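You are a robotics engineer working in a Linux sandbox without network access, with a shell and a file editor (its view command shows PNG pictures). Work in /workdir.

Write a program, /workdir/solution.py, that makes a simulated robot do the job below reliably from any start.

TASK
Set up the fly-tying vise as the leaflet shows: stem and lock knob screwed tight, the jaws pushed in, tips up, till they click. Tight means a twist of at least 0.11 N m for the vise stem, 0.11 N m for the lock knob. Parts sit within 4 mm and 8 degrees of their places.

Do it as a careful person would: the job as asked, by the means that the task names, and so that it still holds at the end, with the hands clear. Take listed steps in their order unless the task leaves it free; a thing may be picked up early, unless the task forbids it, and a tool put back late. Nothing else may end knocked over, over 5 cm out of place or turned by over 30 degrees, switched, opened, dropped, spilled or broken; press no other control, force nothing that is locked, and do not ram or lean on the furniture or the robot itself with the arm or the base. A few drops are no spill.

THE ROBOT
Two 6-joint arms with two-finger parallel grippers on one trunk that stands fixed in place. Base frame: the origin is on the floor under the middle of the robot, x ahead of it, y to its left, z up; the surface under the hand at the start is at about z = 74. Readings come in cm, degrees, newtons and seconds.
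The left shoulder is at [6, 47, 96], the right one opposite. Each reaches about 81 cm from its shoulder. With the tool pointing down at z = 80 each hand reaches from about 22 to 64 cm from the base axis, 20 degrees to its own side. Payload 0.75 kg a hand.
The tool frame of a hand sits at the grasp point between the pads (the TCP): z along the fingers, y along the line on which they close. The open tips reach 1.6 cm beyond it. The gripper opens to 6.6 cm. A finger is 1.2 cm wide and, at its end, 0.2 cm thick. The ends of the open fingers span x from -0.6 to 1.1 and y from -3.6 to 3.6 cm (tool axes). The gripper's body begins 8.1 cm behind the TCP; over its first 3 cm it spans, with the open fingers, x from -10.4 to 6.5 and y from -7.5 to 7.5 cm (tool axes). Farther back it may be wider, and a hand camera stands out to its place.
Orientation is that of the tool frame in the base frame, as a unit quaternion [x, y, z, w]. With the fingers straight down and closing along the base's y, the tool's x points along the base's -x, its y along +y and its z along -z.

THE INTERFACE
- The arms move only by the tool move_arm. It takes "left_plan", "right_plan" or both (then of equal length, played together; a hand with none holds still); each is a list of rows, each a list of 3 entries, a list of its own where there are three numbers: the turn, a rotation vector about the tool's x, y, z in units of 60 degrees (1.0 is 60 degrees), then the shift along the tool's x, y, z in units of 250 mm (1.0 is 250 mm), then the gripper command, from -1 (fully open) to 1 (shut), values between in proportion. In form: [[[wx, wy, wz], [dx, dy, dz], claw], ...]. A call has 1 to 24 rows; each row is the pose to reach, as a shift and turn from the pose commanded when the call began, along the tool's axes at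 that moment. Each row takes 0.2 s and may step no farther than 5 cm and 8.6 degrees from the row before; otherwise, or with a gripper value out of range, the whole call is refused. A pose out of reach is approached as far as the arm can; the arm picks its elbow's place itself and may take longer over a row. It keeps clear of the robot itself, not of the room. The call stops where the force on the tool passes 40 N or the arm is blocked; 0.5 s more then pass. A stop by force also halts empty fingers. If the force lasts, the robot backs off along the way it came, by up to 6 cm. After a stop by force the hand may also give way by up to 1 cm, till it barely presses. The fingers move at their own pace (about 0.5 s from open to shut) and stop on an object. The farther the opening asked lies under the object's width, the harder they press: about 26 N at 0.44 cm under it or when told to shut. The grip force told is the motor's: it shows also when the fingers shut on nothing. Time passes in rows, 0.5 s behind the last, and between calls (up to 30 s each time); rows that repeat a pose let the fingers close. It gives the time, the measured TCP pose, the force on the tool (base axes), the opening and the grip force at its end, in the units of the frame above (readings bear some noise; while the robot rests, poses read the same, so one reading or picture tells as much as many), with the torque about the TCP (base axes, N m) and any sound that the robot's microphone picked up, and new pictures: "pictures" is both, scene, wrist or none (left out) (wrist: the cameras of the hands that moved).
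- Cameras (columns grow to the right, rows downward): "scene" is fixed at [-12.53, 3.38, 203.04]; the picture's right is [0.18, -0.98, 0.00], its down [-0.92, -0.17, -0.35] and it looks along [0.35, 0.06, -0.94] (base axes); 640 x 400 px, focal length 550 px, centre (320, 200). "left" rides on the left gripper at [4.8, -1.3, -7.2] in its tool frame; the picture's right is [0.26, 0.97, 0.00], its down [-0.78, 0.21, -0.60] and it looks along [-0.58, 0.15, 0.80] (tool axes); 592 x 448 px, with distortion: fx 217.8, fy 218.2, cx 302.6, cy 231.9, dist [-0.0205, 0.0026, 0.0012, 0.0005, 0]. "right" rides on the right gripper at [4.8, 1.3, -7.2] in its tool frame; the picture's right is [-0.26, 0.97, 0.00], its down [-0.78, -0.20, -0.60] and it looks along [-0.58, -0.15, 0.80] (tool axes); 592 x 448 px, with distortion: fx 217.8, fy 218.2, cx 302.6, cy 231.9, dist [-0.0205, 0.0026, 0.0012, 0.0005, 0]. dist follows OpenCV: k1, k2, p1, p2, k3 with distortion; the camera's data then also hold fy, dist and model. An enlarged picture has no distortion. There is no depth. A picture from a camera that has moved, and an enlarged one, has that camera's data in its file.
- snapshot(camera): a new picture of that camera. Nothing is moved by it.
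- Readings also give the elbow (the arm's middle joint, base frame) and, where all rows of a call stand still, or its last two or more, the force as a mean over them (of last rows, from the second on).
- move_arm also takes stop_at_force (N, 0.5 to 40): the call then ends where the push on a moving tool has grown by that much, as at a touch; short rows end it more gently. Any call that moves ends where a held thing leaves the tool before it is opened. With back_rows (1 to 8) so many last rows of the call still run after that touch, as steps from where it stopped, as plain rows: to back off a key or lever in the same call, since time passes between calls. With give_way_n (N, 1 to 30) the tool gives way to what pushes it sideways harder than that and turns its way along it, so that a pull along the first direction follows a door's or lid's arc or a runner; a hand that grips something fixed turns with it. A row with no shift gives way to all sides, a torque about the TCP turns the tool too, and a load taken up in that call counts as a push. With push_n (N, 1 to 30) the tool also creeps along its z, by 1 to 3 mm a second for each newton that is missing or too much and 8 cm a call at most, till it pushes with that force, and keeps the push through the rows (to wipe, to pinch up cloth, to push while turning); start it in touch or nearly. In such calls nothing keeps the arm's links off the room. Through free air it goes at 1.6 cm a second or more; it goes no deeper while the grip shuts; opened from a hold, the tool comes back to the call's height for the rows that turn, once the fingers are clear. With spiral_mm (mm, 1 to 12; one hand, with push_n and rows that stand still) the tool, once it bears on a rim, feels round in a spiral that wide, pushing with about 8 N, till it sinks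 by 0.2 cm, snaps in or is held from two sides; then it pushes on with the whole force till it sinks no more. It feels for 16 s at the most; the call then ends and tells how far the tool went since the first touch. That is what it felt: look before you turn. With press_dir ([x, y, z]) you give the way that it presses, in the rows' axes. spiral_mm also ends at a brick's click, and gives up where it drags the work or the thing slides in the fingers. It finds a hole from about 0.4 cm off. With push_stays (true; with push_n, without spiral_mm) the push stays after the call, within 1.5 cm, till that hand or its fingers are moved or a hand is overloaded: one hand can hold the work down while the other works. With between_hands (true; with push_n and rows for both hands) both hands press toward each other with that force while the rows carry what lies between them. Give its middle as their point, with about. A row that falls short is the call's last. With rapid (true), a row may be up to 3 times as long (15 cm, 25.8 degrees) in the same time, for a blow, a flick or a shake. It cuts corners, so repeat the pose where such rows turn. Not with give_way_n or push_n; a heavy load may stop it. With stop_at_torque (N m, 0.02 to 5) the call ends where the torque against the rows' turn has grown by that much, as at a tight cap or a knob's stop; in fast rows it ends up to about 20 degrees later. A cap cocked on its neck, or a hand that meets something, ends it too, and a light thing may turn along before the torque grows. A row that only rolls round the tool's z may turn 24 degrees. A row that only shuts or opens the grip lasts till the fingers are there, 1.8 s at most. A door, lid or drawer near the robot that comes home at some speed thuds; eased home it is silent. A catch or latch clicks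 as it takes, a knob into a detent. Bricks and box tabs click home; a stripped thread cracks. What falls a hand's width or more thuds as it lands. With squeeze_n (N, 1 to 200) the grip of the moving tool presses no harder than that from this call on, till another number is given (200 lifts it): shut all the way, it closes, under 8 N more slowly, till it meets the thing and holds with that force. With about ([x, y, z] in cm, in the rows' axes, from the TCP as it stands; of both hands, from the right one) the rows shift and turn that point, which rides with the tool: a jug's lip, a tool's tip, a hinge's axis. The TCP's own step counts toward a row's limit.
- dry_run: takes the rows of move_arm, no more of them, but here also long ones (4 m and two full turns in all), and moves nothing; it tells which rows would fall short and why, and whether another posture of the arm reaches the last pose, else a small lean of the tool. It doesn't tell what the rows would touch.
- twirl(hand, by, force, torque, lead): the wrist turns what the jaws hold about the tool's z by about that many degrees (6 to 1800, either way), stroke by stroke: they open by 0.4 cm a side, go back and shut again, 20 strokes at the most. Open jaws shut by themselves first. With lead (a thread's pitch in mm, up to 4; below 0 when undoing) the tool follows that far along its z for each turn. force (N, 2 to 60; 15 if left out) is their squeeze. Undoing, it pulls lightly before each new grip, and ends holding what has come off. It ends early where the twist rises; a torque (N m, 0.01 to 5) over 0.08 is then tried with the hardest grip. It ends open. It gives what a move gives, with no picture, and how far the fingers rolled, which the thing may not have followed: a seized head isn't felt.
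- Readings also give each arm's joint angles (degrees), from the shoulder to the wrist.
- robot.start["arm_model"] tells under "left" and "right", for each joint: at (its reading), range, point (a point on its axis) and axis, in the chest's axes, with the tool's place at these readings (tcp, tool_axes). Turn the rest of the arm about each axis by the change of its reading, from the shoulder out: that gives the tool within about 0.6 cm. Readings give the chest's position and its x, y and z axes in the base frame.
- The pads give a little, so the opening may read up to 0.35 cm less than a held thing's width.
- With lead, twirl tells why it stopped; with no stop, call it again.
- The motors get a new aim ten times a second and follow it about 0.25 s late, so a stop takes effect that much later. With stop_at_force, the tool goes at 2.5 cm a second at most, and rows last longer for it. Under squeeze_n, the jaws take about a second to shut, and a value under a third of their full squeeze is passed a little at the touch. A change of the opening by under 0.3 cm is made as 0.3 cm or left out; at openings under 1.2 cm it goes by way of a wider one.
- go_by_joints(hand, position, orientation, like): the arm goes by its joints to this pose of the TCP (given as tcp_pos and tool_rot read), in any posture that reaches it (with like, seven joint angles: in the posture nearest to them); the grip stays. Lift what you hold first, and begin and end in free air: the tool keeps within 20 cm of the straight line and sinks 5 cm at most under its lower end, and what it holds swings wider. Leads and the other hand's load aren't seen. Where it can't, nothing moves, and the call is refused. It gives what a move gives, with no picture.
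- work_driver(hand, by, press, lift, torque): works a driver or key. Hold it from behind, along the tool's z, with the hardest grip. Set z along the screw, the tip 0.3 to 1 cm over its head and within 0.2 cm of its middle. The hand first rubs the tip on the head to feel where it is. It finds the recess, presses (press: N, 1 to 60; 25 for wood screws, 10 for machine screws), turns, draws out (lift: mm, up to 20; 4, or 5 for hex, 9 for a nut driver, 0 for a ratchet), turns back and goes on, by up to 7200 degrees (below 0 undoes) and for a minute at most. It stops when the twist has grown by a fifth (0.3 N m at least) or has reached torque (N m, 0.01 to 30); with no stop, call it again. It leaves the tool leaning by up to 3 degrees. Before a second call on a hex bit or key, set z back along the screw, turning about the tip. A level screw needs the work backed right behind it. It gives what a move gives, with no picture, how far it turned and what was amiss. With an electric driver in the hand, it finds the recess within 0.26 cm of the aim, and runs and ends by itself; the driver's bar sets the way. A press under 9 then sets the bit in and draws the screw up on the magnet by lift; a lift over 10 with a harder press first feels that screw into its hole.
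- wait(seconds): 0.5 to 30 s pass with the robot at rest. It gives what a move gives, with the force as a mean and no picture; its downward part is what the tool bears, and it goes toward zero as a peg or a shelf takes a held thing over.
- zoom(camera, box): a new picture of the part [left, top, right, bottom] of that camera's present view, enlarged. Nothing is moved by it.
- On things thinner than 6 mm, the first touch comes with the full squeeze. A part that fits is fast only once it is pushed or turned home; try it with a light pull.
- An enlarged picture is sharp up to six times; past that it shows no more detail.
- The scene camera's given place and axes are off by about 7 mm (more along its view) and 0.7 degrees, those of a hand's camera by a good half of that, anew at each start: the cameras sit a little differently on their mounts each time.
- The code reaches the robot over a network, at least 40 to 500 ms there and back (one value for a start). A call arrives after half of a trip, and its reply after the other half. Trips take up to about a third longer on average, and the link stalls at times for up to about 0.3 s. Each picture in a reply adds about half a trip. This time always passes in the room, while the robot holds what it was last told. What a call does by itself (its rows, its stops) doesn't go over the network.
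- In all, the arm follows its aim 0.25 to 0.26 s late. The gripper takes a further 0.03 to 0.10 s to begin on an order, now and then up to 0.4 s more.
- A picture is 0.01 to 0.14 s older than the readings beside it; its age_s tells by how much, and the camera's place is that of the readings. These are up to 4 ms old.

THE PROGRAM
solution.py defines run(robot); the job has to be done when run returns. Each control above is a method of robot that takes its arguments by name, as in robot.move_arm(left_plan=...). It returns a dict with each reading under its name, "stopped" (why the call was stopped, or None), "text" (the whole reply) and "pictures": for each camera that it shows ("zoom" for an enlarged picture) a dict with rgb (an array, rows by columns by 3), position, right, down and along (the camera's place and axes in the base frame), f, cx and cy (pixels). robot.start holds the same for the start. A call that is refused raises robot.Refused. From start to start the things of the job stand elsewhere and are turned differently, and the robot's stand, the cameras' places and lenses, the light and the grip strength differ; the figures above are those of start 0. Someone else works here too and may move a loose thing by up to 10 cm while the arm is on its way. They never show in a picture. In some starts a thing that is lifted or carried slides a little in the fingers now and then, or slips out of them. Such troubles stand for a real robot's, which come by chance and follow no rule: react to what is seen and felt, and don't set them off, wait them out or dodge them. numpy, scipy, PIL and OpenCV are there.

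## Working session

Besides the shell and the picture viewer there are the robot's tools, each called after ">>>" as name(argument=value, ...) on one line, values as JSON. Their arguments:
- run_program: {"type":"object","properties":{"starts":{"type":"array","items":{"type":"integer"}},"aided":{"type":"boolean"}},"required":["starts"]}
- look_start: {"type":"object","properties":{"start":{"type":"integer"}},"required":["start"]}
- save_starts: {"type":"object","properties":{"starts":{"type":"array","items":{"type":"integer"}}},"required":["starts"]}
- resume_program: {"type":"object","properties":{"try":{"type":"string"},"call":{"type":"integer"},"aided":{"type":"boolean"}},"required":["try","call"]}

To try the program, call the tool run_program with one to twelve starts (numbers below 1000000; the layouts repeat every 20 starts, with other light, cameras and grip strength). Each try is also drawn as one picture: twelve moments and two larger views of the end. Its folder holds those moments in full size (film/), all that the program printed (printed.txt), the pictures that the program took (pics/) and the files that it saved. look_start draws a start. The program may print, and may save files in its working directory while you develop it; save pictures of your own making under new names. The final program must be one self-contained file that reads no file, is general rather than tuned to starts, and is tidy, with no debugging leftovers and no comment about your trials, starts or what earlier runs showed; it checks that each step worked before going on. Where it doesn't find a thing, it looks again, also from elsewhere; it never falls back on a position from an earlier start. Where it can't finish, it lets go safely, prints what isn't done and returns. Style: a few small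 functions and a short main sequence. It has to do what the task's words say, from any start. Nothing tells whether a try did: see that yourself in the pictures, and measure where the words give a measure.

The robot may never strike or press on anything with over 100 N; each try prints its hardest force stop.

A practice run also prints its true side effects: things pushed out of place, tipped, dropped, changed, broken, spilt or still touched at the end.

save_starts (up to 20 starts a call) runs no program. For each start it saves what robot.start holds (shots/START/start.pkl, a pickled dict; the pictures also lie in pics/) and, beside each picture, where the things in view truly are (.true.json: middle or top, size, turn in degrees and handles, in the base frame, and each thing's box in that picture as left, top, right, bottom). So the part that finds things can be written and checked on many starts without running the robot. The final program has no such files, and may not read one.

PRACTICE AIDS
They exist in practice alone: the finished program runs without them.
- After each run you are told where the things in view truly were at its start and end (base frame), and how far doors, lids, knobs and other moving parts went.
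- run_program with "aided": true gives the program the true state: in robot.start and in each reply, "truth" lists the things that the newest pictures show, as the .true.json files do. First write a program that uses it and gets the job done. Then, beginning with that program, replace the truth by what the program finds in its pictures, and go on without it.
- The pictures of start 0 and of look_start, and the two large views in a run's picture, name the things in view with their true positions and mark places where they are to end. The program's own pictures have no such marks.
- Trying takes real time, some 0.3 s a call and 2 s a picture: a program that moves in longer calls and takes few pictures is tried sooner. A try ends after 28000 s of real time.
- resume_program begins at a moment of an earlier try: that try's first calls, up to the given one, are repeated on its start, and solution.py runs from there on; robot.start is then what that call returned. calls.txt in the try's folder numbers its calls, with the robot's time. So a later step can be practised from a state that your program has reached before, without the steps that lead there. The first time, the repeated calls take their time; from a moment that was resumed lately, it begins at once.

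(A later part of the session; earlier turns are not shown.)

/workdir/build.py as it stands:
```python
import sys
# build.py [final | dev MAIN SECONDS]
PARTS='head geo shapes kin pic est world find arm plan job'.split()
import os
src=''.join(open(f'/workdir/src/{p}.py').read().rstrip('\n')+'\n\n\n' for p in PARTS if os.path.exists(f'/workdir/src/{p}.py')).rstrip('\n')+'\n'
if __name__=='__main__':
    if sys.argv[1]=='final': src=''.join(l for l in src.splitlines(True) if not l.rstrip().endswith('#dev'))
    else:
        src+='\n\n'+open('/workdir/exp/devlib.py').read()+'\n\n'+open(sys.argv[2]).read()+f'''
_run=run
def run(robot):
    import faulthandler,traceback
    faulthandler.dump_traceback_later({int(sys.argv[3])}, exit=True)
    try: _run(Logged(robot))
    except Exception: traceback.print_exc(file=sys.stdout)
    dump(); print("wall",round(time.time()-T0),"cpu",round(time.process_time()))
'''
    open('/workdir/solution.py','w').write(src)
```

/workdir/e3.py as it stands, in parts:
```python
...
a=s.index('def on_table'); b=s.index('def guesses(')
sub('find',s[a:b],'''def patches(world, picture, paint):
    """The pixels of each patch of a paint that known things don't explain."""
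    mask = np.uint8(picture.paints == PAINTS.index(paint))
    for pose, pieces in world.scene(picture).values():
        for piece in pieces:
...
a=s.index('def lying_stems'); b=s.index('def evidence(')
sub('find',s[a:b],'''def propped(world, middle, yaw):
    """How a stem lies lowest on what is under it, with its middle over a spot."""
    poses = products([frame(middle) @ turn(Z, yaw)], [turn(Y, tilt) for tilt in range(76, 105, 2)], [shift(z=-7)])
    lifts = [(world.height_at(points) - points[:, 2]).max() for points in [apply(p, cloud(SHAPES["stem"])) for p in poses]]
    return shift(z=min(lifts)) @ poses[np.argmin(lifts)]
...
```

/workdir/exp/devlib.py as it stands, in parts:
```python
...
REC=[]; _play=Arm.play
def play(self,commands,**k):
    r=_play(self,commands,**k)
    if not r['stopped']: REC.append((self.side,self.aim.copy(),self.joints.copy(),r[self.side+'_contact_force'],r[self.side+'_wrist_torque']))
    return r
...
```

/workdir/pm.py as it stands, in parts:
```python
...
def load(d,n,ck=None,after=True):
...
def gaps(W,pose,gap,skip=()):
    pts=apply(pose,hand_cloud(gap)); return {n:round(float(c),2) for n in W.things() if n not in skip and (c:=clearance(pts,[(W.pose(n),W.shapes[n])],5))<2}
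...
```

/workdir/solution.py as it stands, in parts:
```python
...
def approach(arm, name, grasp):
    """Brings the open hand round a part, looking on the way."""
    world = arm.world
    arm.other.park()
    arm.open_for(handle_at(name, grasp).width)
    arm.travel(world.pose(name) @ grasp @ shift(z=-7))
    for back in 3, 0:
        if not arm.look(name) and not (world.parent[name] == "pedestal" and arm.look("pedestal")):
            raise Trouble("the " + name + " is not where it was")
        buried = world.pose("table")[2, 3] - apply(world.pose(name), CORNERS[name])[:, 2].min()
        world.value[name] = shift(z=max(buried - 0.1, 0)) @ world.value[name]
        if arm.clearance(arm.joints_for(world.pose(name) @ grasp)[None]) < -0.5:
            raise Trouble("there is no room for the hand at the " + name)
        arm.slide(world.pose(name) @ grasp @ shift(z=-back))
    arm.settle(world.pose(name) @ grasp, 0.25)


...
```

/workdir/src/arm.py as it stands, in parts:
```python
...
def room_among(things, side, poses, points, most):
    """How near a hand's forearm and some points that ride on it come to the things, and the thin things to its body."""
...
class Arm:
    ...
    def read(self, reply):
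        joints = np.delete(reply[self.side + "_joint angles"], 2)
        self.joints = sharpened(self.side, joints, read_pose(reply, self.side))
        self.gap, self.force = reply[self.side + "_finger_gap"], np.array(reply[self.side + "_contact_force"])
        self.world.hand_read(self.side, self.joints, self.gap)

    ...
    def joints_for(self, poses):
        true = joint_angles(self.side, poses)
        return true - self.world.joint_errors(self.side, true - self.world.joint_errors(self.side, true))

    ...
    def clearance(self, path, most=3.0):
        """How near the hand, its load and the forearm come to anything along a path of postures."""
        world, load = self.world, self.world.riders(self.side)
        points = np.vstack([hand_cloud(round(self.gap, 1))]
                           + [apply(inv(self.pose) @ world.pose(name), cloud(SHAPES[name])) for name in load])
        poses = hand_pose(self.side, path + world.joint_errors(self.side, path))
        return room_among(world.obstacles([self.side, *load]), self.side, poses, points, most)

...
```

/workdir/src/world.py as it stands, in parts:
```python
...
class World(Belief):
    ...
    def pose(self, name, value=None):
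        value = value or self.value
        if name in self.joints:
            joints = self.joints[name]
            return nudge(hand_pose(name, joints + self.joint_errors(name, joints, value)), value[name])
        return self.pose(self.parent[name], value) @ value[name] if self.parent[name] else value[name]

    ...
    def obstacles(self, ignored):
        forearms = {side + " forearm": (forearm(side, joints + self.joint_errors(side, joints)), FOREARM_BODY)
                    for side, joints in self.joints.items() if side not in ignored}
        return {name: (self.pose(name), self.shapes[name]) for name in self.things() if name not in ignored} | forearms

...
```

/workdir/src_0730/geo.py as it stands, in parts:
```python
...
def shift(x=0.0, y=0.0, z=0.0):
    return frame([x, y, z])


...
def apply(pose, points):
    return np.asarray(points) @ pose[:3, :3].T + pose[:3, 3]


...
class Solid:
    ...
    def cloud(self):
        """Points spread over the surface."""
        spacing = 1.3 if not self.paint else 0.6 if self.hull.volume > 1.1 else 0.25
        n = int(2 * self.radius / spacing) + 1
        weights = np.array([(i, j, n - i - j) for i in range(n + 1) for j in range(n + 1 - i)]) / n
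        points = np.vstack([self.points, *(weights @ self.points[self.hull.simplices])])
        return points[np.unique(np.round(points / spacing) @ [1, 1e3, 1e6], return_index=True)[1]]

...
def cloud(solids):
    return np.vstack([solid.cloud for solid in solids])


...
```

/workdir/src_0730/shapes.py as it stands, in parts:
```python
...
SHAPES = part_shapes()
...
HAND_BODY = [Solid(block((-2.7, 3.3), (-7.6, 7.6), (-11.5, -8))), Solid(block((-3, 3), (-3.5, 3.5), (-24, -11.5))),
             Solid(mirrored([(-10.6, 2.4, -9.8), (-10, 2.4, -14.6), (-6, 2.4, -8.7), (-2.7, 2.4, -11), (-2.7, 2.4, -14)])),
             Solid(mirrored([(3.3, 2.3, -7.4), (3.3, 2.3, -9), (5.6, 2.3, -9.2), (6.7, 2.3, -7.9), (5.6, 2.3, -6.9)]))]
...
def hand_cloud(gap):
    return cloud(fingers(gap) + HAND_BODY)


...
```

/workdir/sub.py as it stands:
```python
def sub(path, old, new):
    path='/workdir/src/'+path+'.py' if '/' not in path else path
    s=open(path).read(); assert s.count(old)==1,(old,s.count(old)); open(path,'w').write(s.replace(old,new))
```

```bash
cd /workdir; cat src/plan.py; sed -n 325,362p src/job.py; cat pm.py; cat t_x.py
```

```text
# ---------------------------------------------------------------- choosing grasps

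# Where a part may be gripped: round about the z of this pose, or flat across its y. Some handles are makeshift ones.
Handle = collections.namedtuple("Handle", "pose width cost flat", defaults=(0, False))
MAKESHIFT = 1.5
HANDLES = {"pedestal": [Handle(shift(z=2.3), 2.76)], "dish": [Handle(shift(z=1), 2.2)], "knob": [Handle(shift(z=1), 2.38)],
           "stem": [Handle(shift(z=4.5 + up), 1.2, 0.08 * up) for up in (0, 2, 4)],
           "sleeve": [Handle(shift(z=5.5), 1.8), Handle(shift(z=4), 1.8, 0.16)],
           "cradle": [Handle(shift(z=1), 2.18), *[Handle(shift(x, 0, 1.1) @ LYING, 0.34, MAKESHIFT + x / 20) for x in (3, 7)]],
           "head": [Handle(shift(0.3, 0, 1.1), 2.34, 0, True), Handle(shift(2.4, 0, 1.1) @ ON_SIDE[0], 2.16, MAKESHIFT, True)],
           "jaws": [Handle(shift(3.9), 1.52, 0, True), Handle(shift(3.9, 0, 0.23) @ ON_SIDE[0], 2.0, MAKESHIFT, True)]}
TILTS = [sign * tilt for tilt in (0, 12, 24, 34, 42, 50, 58, 66, 75, 90, 105, 120, 135, 150, 165) for sign in (1, -1)][1:]
# For each part, in the leaflet's order: where it is set on its host, the way it goes in, and for how far.
PLACES = {"stem": (shift(z=2.3) @ turn(Z, -2), -Z, 0.5), "dish": (shift(z=4.6), -Z, 14.8),
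          "sleeve": (shift(z=6.6), -Z, 12.8), "cradle": (shift(z=13.1) @ turn(Z, -50), -Z, 6.3),
          "head": (shift(z=14.6), -Z, 3.0), "knob": (shift(z=2.8), -Z, 0.27), "jaws": (shift(1.58, 0, 1.1), -X, 2.0)}
HOSTS = {name: "pedestal" for name in PLACES} | {"head": "stem", "knob": "head", "jaws": "head"}
MATES = {name: "stem" for name in PLACES} | {"stem": "pedestal", "knob": "head", "jaws": "head"}
PERIODS = {"stem": 90, "sleeve": 1, "knob": 1}
# The parts that turn freely on the stem, and by how many degrees they may be off.
SWIVELS = {"dish": 5.5, "cradle": 3.5}
# By how many degrees the stem, and all that is on it, is dragged along when the knob is tightened.
DRAG = 3


def seat(world, name):
    """A part's place. Until the knob is tight, the swivels are set ahead of theirs by as much as it will drag them."""
    return world.pose(HOSTS[name]) @ PLACES[name][0] @ turn(Z, DRAG * (name in SWIVELS and "knob" not in world.fastened))


def spun(pose, yaws=ANY_WAY):
    return products([pose], [turn(Z, yaw) for yaw in yaws])


@functools.cache
def grasps(name):
    """Tool poses in the part's frame, and what speaks against each."""
    poses, costs = [], []
    for handle in HANDLES[name]:
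        ways = products(spun(handle.pose, (0, 180) if handle.flat else ANY_WAY), [pointing(0, t) for t in TILTS],
                        [shift(-0.2, 0, -depth) for depth in (0, 0.5, 0.9, 1.15)])
        on_rest = (ways[:, 2, 3] + (ways[:, 2, :3] @ HAND_CORNERS.T).min(1) < -0.58) & (handle is HANDLES["jaws"][0])
        poses.append(ways[~on_rest])
        costs.append((handle.cost + np.resize([0, 0.08, 0.2, 0.56], len(ways)) + 0.35 * (ways[:, 2, 0] > 0.3))[~on_rest])
    return np.concatenate(poses), np.concatenate(costs)


def handle_at(name, grasp):
    return min(HANDLES[name], key=lambda h: norm(h.pose[:3, 3] - grasp[:3, 3]) + 3 * abs(h.pose[:3, 2] @ grasp[:3, 1]))


def effort(arm, starts, ends):
    """How awkward it is for an arm to slide from some tool poses to others; endless where it can't."""
    poses = np.array([starts, ends])
    lowest = poses[..., 2, 3] + (poses[..., 2, :3] @ HAND_CORNERS.T).min(-1) - arm.world.pose("table")[2, 3]
    joints = joint_angles(arm.side, poses) - arm.world.value[arm.side + " errors"][:6]
    able = ((lowest > 0.25) & (poses[..., 2, 2] < 0.2)).all(0) & (np.abs(joints[0] - joints[1]).max(-1) < 130)
    return np.where(able, strain(joints).max(0), np.inf)


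def room_to_grip(arm, name, grasp, pose, entry):
    """How freely the hand gets to and from a part at this pose, and holds it at the entry pose."""
    world, (held, width, *_), hand = arm.world, handle_at(name, grasp), pose @ grasp
    open_hand, limbs = hand_cloud(width + SPREAD), [solid for solid in SHAPES[name] if solid.gap(held[:3, 3]) > 0.95]
    room = min(clearance(apply(grasp, open_hand), [(np.eye(4), SHAPES[name])], 0.6) + 0.1,
               clearance(apply(grasp, hand_cloud(width)), [(np.eye(4), limbs)], 0.6) + 0.1,
               *[clearance(limb.cloud, [(grasp, fingers(width))], 0.6) + 0.02 for limb in limbs if name == "cradle"])
    if name in SWIVELS and world.parent.get("head") == "pedestal":
        room = min(room, clearance(apply(hand, hand_cloud(width)), [(world.pose("head"), SHAPES["head"])]) - 0.4)
    others = world.obstacles([arm.side, name] + [arm.other.side] * (not world.riders(arm.other.side)))
    way_in = [hand @ shift(z=-back) for back in (2.5, 4.5, 7)]
    for things, poses in (others, [hand]), (others, [entry @ grasp]), (others | {name: (pose, SHAPES[name])}, way_in):
        if room > 0:
            room = room_among(things, arm.side, poses, open_hand, room)
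    return room


def choose(arm, name, start, goals, entries, goal_costs):
    """The best way for an arm to bring a part to one of the goals, each by way of its entry pose.

    The part is taken at start, or is in the hand if that is None. Gives the cost, the grasp and the goal."""
    if start is None:
        options, costs, needed = inv(arm.world.value[name])[None], np.zeros(1), -0.15
    else:
        (options, costs), needed = grasps(name), 0
        costs = costs + 1.2 * effort(arm, start @ options @ shift(z=-7), start @ options)
    options, costs = options[costs < np.inf], costs[costs < np.inf]
    totals = costs + effort(arm, entries[:, None] @ options, goals[:, None] @ options) + np.reshape(goal_costs, (-1, 1))
    rooms, best = {}, (np.inf, None, None)

    def room(grasp, pose, entry):
        key = (np.round(pose @ grasp, 1) + 0).tobytes()
        if key not in rooms:
            rooms[key] = room_to_grip(arm, name, grasp, pose, entry)
        return rooms[key]

    for g, k in zip(*np.divmod(np.argsort(totals, axis=None), max(len(options), 1))):
        if totals[g, k] >= best[0] or len(rooms) > (3000 if best[1] is None else 600):
            break
        least = 0.7 if start is None else room(options[k], start, start)
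        least = min(least, room(options[k], goals[g], entries[g])) if least > needed else least
        cost = totals[g, k] + 0.7 - least + 12 * max(0, 0.25 - least)
        if least > needed and cost < best[0]:
            best = cost, options[k], goals[g]
    return best


def between(start, goal):
    """Like goals_for, for a thing that is slid from one pose to another."""
    return goal[None], start[None], 0


def goals_for(world, name):
    """The poses in which a part may be let go on the vise, their entry poses, and what speaks against each."""
    (_, way, run), shorts = PLACES[name], np.array([0, 4, 6, 8] if name == "dish" else [0])
    places = spun(seat(world, name), range(0, 360, max(PERIODS.get(name, 360), 15)))
    goals, entries = [products(places, [frame(-way * short) for short in by]) for by in (shorts, 0 * shorts + run + 1)]
    return goals, entries, np.resize(0.6 * np.sqrt(shorts), len(goals))


def clear_spots(world, name, rest):
    """The poses in which a part, resting in a given way, would lie level and clear of other things; handy ones first."""
    others = world.obstacles([name, *HANDED, "table", "stem board", "jaws board"]).values()
    spots = np.array(list(itertools.product(range(30, 54, 3), range(-14, 30, 3), [0])))
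    points, ways = apply(rest, cloud(SHAPES[name])), circle(1, 0, sides=8)
    foot = np.r_[points.mean(0)[:2], points[:, 2].min()]
    rim = points[(points @ ways.T).argmax(0)] - foot + ways
    for spot in spots[norm(spots - [35, 2, 0], axis=1).argsort()]:
        level, *steps = set(world.height_at(spot + np.vstack([rim, rim / 2])))
        if not steps and clearance(points + spot + level * Z - foot, others, 4) > 3:
            yield frame(spot + level * Z - foot) @ rest


def spare_places(arms, name):
    """Clear places to lay a part down, each with how hard it is to bring it to the vise from there, like goals_for."""
    world, rests = arms[0].world, products(spun(np.eye(4), range(0, 360, 45)), RESTS[name][0])
    poses = np.reshape([pose for rest in rests for pose in itertools.islice(clear_spots(world, name, rest), 0, 5, 2)], (-1, 4, 4))
    onward, costs = {}, []
    for pose in poses:
        key = (np.round(pose[:, 2 * (name in ROUND):], 1) + 0).tobytes()
        if key not in onward:
            onward[key] = min(choose(arm, name, pose, *goals_for(world, name))[0] for arm in arms)
        costs.append(min(onward[key], 6) + (9 * pose[2, 2] if name == "stem" else angle(pose[:3, 2], Z) / 60))
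    return poses, shift(z=3) @ poses, np.array(costs)
        world.attach(name, arm.side)
        log('lay', name, miss(world, name), LAST[arm.side + '_contact_force'], true_rel(name))  #dev
        if not amiss(world, name, 0.5):
            break
        guide(arm, name, place_of(world, name, -0.5))
    let_go(arm, name, "pedestal", doubt(0.1, 2, 1 if short else 0.2, 2))
    if name not in arm.other.look(name, "pedestal") | arm.look(name, "pedestal"):
        raise Trouble("the " + name + " has not stayed where it was laid")
    log('laid', name, miss(world, name), true_rel(name))  #dev


def steady(arm):
    """Grips the vise by the sleeve on its stem."""
    pose = arm.world.pose("sleeve")
    grasp = choose(arm, "sleeve", pose, *between(pose, pose))[1]
    if grasp is None:
        raise Trouble("the vise cannot be steadied")
    log('steady', arm.side, grasp[:3, 3], 'tilt %.0f' % (angle(-grasp[:3, 2], Z) * np.sign(-grasp[2, 0])))  #dev
    grip(arm, "sleeve", grasp)


def click(arm):
    """Pushes the held jaws home, harder and harder, while the other hand holds against that."""
    world, holder, (_, way, run) = arm.world, arm.other, PLACES["jaws"]
    inward = place_of(world, "jaws")[:3, :3] @ way
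    for _ in range(5):
        left = run - sunk(world, "jaws")
        if 0.35 < left < run:
            arm.creep([hand_for(arm, "jaws", place_of(world, "jaws", max(left - 0.5, 0)))] * 8, [1.5] * 7 + [0], 3 * inward)
            inspect(arm, "jaws")
            log('slide', miss(world, 'jaws'), arm.force, true_rel('jaws'))  #dev
    if miss(world, "jaws")[0] > run - 0.25:
        raise Trouble("the jaws do not slide in")
    steady(holder)
    checkpoint([arm, holder][::-HANDED[arm.side]], 'steadied')  #dev
    poses = {holder: holder.pose, arm: arm.pose}

    def press(newtons, jolt=1.1):
exec(open('/workdir/dev1.py').read())
def log(*a): print(*a)
def truth(*a): return ''
def err(a,b): return offset(a,b)*np.repeat([1,57.3],3)
def load(d,n,ck=None,after=True):
    ck=ck or sorted(glob.glob(d+'/ck_*.pkl'))[0]
    CALLS,w,aa=pickle.load(open(ck,'rb'))
    keep,w2,gaps,side,wood,pic=pickle.load(open(d+'/L%03d.pkl'%n,'rb'))
    W=World(); W.__dict__.update(w2 if after else keep,shapes=dict(SHAPES)); arms=[Arm.__new__(Arm) for _ in aa]
    for a,dd,o in zip(arms,aa,arms[::-1]):
        a.__dict__.update(dd,robot=None,world=W,other=o); a.joints=W.joints[a.side]; a.gap=gaps[a.side]; W.hand_read(a.side,a.joints,a.gap)
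    arms.sort(key=lambda a:a.side)
    return W,arms,Picture(side,pic,wood)
def gaps(W,pose,gap,skip=()):
    pts=apply(pose,hand_cloud(gap)); return {n:round(float(c),2) for n in W.things() if n not in skip and (c:=clearance(pts,[(W.pose(n),W.shapes[n])],5))<2}
def stock(path):
    w,on,wood,pics,gaps,true=pickle.load(open(path,'rb'))
    W=World(); W.__dict__.update(w,shapes=dict(SHAPES))
    for s in HANDED: W.shapes[s]=fingers(round(gaps.get(s,6.6),2))+HAND_BODY[:3]
    out=[]
    for side,eye,hands,d in pics:
        p=Picture(side,d,wood[side]); p.eye=eye; p.hands={k:(v[0],fingers(round(float(2*(v[2][0,1]-0.03)),2))+HAND_BODY[:3]) for k,v in hands.items()}; out.append(p)
    return W,out,on,true
def arms_for(W,d):
    CALLS,w,aa=pickle.load(open(sorted(glob.glob(d+'/ck_*.pkl'))[0],'rb')); arms=[Arm.__new__(Arm) for _ in aa]
    for a,dd,o in zip(arms,aa,arms[::-1]):
        a.__dict__.update(dd,robot=None,world=W,other=o); a.joints=PARKED.copy(); a.gap=6.6; W.hand_read(a.side,a.joints,a.gap)
    return sorted(arms,key=lambda a:a.side)
exec(open('/workdir/pm.py').read())
d='runs/044_start113'
W,arms,p=load(d,259,after=False); g=inv(W.pose('knob'))@W.pose('right')@shift(z=7)
for call,after in (259,False),(259,True),(261,True):
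    W,arms,p=load(d,call,after=after); a=arms[1]
    print(err(np.eye(4),W.pose('knob')), a.clearance(a.joints_for(W.pose('knob')@g)[None]), gaps(W,W.pose('knob')@g,4.0))
```

```bash
cd /workdir; export OMP_NUM_THREADS=1 OPENBLAS_NUM_THREADS=1; grep -v "CHECKPOINT" runs/045_start120/log.txt | head -20; ls runs/045_start120 | head -30; head -c 600 dev1.py; ls -la dev1.py; grep -n "def obstacles" -A14 src/world.py; grep -n "^def clearance" -A16 src/*.py; grep -n "HAND_BODY" src/*.py
```

```text
[0 0s] WILL DROP {'jaws', 'knob'}
[18 17s] discover pedestal [1.44, 1.65, 1.64, 1.68, 0.69, 0.8] ('table', array([  45.43,   16.13,   73.95,   -0.  ,    0.  , -174.72])) {'pedestal': ([41.8, 15.5, 75.4], 6.0, 0)}
[18 17s] discover stem board [-0.28, 0.88, 0.71, -0.3, -0.02, -0.04] ('table', array([ 33.12,  -4.47,  73.98,   0.  ,  -0.  , -90.44])) {'stem board': ([34.0, -4.5, 75.0], -90.0, 0)}
[18 17s] discover jaws board [0.35, -0.0, 0.31, -0.07, -0.08, -0.01] ('table', array([ 32.76,  39.95,  73.98,  -0.  ,   0.  , 120.55])) {'jaws board': ([32.8, 39.6, 74.9], -59.0, 0)}
[18 17s] discover leaflet [1.23, 1.25, 1.22, 0.9, 0.62, -0.1] ('table', array([52.13, 15.96, 73.97,  0.  , -0.  ,  1.43])) {'leaflet': ([62.1, 16.3, 87.3], -88.0, 0)}
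[18 17s] discover head [0.77, 0.46, 0.21, 0.17, -0.05] ('table', array([28.94, -0.83, 74.73, -0.27,  1.72, 89.79])) {'head': ([30.9, -1.3, 75.9], 76.0, 90)}
[18 17s] discover jaws [0.26, 0.42, -0.18, -0.29, -0.01, -0.04] ('table', array([ 40.48,  38.2 ,  76.92,  -1.31,  -0.61, 119.99])) {'jaws': ([38.3, 42.2, 77.2], 98.0, 90)}
[18 17s] discover dish [0.69, 0.74, 0.26, 0.35, 0.32] ('table', array([ 33.53,  37.87,  74.75,  -0.4 ,  -1.04, 120.15])) {'dish': ([31.7, 41.0, 75.8], -59.0, 0)}
[18 17s] discover cradle [0.78, -0.14, -0.28, -0.61, -0.23, -0.7] ('table', array([36.96, 30.61, 74.71,  1.69,  6.74, 17.58])) {'cradle': ([43.2, 32.5, 76.5], -161.0, 8)}
[18 17s] discover sleeve [1.27, -0.06, 1.39, -0.19, -0.05, -0.04] ('table', array([41.61, -0.1 , 74.65, -5.21, 89.66, -3.01])) {'sleeve': ([45.4, 0.1, 74.9], 92.0, 90)}
[18 17s] discover knob [0.78, -0.06, 0.03, -0.04, -0.22, 0.28] ('table', array([ 36.57, -19.43,  74.05,   3.35,   3.94,   5.98])) {'knob': ([37.4, -19.4, 74.7], 163.0, 0)}
[18 17s] discover stem [0.42, -0.44, -0.37, 0.01, -0.25, 0.05] ('table', array([37.39, -9.61, 74.99,  0.33, -0.18, -0.19])) {'stem': ([38.0, -9.5, 83.8], -90.0, 0)}
[20 39s] look right stem stem 0.27 0.25 moved [ 0.11 -0.    0.09 -0.11  0.21 -0.12]
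[20 39s] square [(0.45, 0), (0.45, 32), (0.53, -30), (0.28, -1), (0.28, 0), (0.28, 1), (0.45, 30)] {'stem': ([38.0, -9.5, 83.8], -90.0, 0)}
[20 39s] plan stem left 0.86 [ 0.04 -0.16  6.61] tilt 34
[24 48s] look left stem stem 0.24 0.25 |stem board 0.02 |knob 0.09 moved [-0.01 -0.3   0.2  -0.07 -0.21  0.33]
[24 48s] TROUBLE there is no room for the hand at the stem
[36 63s] discover jaws [-0.08, -0.25, -0.02, -0.11, -0.05, -0.05] ('table', array([ 36.23,  43.85,  76.62,   0.  ,   0.  , -60.  ])) {'jaws': ([38.3, 42.2, 77.2], 98.0, 90)}
[36 63s] discover stem [0.29, 0.29, 0.07, 0.04, -0.25, -0.09, -0.37] ('table', array([37.25, -9.67, 75.04,  0.3 ,  0.15,  0.32])) {'stem': ([38.0, -9.5, 83.8], -90.0, 0)}
[38 69s] look right stem stem 0.25 0.26 moved [-0.23 -0.16  0.16  0.48 -0.1   0.26]
L020.pkl
L020_r_stem.jpg
L024.pkl
L024_l_stem.jpg
L038.pkl
L038_r_stem.jpg
L042.pkl
L042_l_stem.jpg
L056.pkl
L056_r_stem.jpg
L060.pkl
L060_l_stem.jpg
L073.pkl
L073_r_stem.jpg
L077.pkl
L077_l_stem.jpg
L090.pkl
L090_r_stem.jpg
L094.pkl
L094_l_stem.jpg
L107.pkl
L107_r_stem.jpg
L111.pkl
L111_l_stem.jpg
L124.pkl
L124_r_stem.jpg
L128.pkl
L128_l_stem.jpg
L141.pkl
L141_r_stem.jpg
import build,json,glob,pickle,time,sys,os
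exec(build.src)
from PIL import Image
np.set_printoptions(precision=2, suppress=True, linewidth=190)
NAMES={'vise pedestal':'pedestal','vise stem board':'stem board','vise jaws board':'jaws board','leaflet':'leaflet','clippings dish':'dish','spacer sleeve':'sleeve','bobbin cradle':'cradle','rotary head':'head','vise stem':'stem','lock knob':'knob','vise jaws':'jaws'}
def truth0(s):
    T={}
    for c in ('scene','left','right'):
        for t in json.load(open(f'/workdir/shots/{s%20}/pics/000_{c}.true.json'))['things']: T[NAMES.get(t['name'])]=t
    re-rw-r--r-- 1 agent agent 2354 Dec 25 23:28 dev1.py
134:    def obstacles(self, ignored):
135-        forearms = {side + " forearm": (forearm(side, joints + self.joint_errors(side, joints)), FOREARM_BODY)
136-                    for side, joints in self.joints.items() if side not in ignored}
137-        return {name: (self.pose(name), self.shapes[name]) for name in self.things() if name not in ignored} | forearms
138-
139-    def height_at(self, spots):
140-        """The height of what a thing would rest on at a spot, or at each of some."""
141-        tops = [top * (SHAPES[name][0].gap(apply(inv(self.pose(name)), spots) * [1, 1, 0] + 0.4 * Z) < 0)
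142-                for name, top in (("stem board", BOARD), ("jaws board", BOARD), ("pedestal", PLATE)) if name in self.parent]
143-        return self.pose("table")[2, 3] + functools.reduce(np.maximum, tops, np.zeros(np.shape(spots)[:-1]))
144-
145-    def scene(self, picture, value=None):
146-        """All things as that camera sees them."""
147-        eye, lying = inv(self.pose(picture.eye, value)), self.knows("stem") and abs(self.pose("stem")[2, 2]) < 0.4
148-        shapes = self.shapes | {"stem": WHITE_STEM} if lying else self.shapes
src/geo.py:148:def clearance(points, obstacles, most=3.0):
src/geo.py-149-    """The least distance from the points to the obstacles, a list of poses with their solids."""
src/geo.py-150-    for pose, solids in obstacles:
src/geo.py-151-        local = apply(inv(pose), points)
src/geo.py-152-        low, high = local.min(0) - most, local.max(0) + most
src/geo.py-153-        for solid in solids:
src/geo.py-154-            first, last = solid.hull.min_bound, solid.hull.max_bound
src/geo.py-155-            if (first < high).all() and (last > low).all():
src/geo.py-156-                near = local[((local > first - most) & (local < last + most)).all(1)]
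src/geo.py-157-                most = min(most, solid.gap(near).min(initial=most))
src/geo.py-158-    return most
src/geo.py-159-
src/geo.py-160-
src/arm.py:38:        most = clearance(apply(pose, cloud(solids)), [(hand, HAND_BODY) for hand in poses], most + 0.4) - 0.4
src/shapes.py:52:HAND_BODY = [Solid(block((-2.7, 3.3), (-7.6, 7.6), (-11.5, -8))), Solid(block((-3, 3), (-3.5, 3.5), (-24, -11.5))),
src/shapes.py:68:    return cloud(fingers(gap) + HAND_BODY)
src/shapes.py:71:HAND_CORNERS = np.unique(np.vstack([solid.points for solid in fingers(3) + HAND_BODY]) * [1, 0, 1], axis=0)
src/world.py:82:        self.joints[side], self.shapes[side] = joints, fingers(round(gap, 2)) + HAND_BODY[:3]
```

```bash
cd /workdir; export OMP_NUM_THREADS=1 OPENBLAS_NUM_THREADS=1; cat > t_x2.py <<'E'
exec(open('/workdir/pm.py').read())
d='runs/045_start120'
W,arms,p=load(d,24,after=False); a=arms[0]; g=inv(W.pose('stem'))@W.pose('left')@shift(z=7)
for after in False,True:
    W,arms,p=load(d,24,after=after); a=arms[0]
    hand=W.pose('stem')@g
    print(a.gap, a.clearance(a.joints_for(hand)[None]), gaps(W,hand,a.gap))
    print(room_among(W.obstacles([a.side,'stem']),a.side,[hand],hand_cloud(round(a.gap,1)),3))
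    print(clearance(apply(W.pose('stem'),cloud(SHAPES['stem'])),[(hand,HAND_BODY)]))
E
timeout 100 python3 t_x2.py
```

```text
2.81 -0.909819906805058 {'stem': 0.5, 'left': -2.5}
3.0
-0.5098199364237761
2.81 -0.9098204617759841 {'stem': 0.5, 'left': -2.6}
3.0
-0.5098199364237832
```

```bash
cd /workdir; export OMP_NUM_THREADS=1 OPENBLAS_NUM_THREADS=1; cat > /tmp/e.py <<'E'
from sub import sub
sub('job','''        if arm.clearance(arm.joints_for(world.pose(name) @ grasp)[None]) < -0.5:
''','''        if room_among(world.obstacles([arm.side, name]), arm.side, [world.pose(name) @ grasp], hand_cloud(3), 0) < -0.6:
''')
s=open('/workdir/exp/devlib.py').read()
s=s.replace("def play(self,commands,**k):\n    r=_play(self,commands,**k)","def play(self,commands,*a,**k):\n    r=_play(self,commands,*a,**k)")
open('/workdir/exp/devlib.py','w').write(s)
E
PYTHONPATH=/workdir python3 /tmp/e.py; grep -n "def play" -A1 exp/devlib.py
cat > t_x.py <<'E'
exec(open('/workdir/pm.py').read())
d='runs/044_start113'
W,arms,p=load(d,259,after=False); g=inv(W.pose('knob'))@W.pose('right')@shift(z=7)
for call,after in (259,False),(259,True),(261,True):
    W,arms,p=load(d,call,after=after); a=arms[1]
    print(room_among(W.obstacles([a.side,'knob']),a.side,[W.pose('knob')@g],hand_cloud(3),0), gaps(W,W.pose('knob')@g,4.0))
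E
timeout 100 python3 t_x.py; python3 build.py dev exp/drop.py 2700; python3 -c "import ast;ast.parse(open('/workdir/solution.py').read())"
```

```text
70:def play(self,commands,*a,**k):
71-    r=_play(self,commands,*a,**k)
-0.0617234480565787 {'table': 0.23, 'stem board': -0.06, 'knob': 0.77, 'right': -2.5}
-1.2990564716751152 {'table': -1.3, 'stem board': -0.05, 'knob': 0.77, 'right': -2.47}
-1.4993581133783636 {'table': -1.5, 'stem board': -0.05, 'knob': 0.77, 'right': -2.46}
```

```bash
cd /workdir; python3 -m pyflakes solution.py 2>&1 | head; grep -n "def hear" -A12 src/world.py; grep -n "jaws board\|BOARD" src/shapes.py | head
```

```text
python3.13: No module named pyflakes
84:    def hear(self, text):
85-        """The catch of the jaws snaps as it takes, and pops if it lets go again."""
86-        sounds = text.partition("heard:")[2].partition("\n")[0]
87-        if sounds.rfind("snap") > sounds.rfind("pop"):
88-            self.fastened.add("jaws")
89-        elif "pop" in sounds:
90-            self.fastened.discard("jaws")
91-
92-    def joint_errors(self, side, joints, value=None):
93-        errors = (value or self.value)[side + " errors"]
94-        return errors[:6] + errors[6:] * leverage(side, joints)
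95-
96-    def pose(self, name, value=None):
3:TABLE_HEIGHT, BOARD, PLATE = 74.0, 0.8, 1.65
20:        "jaws board": [Solid(block((-10.5, 10.5), (-9.5, 9.5), (0, 0.73)), "brown")],
```

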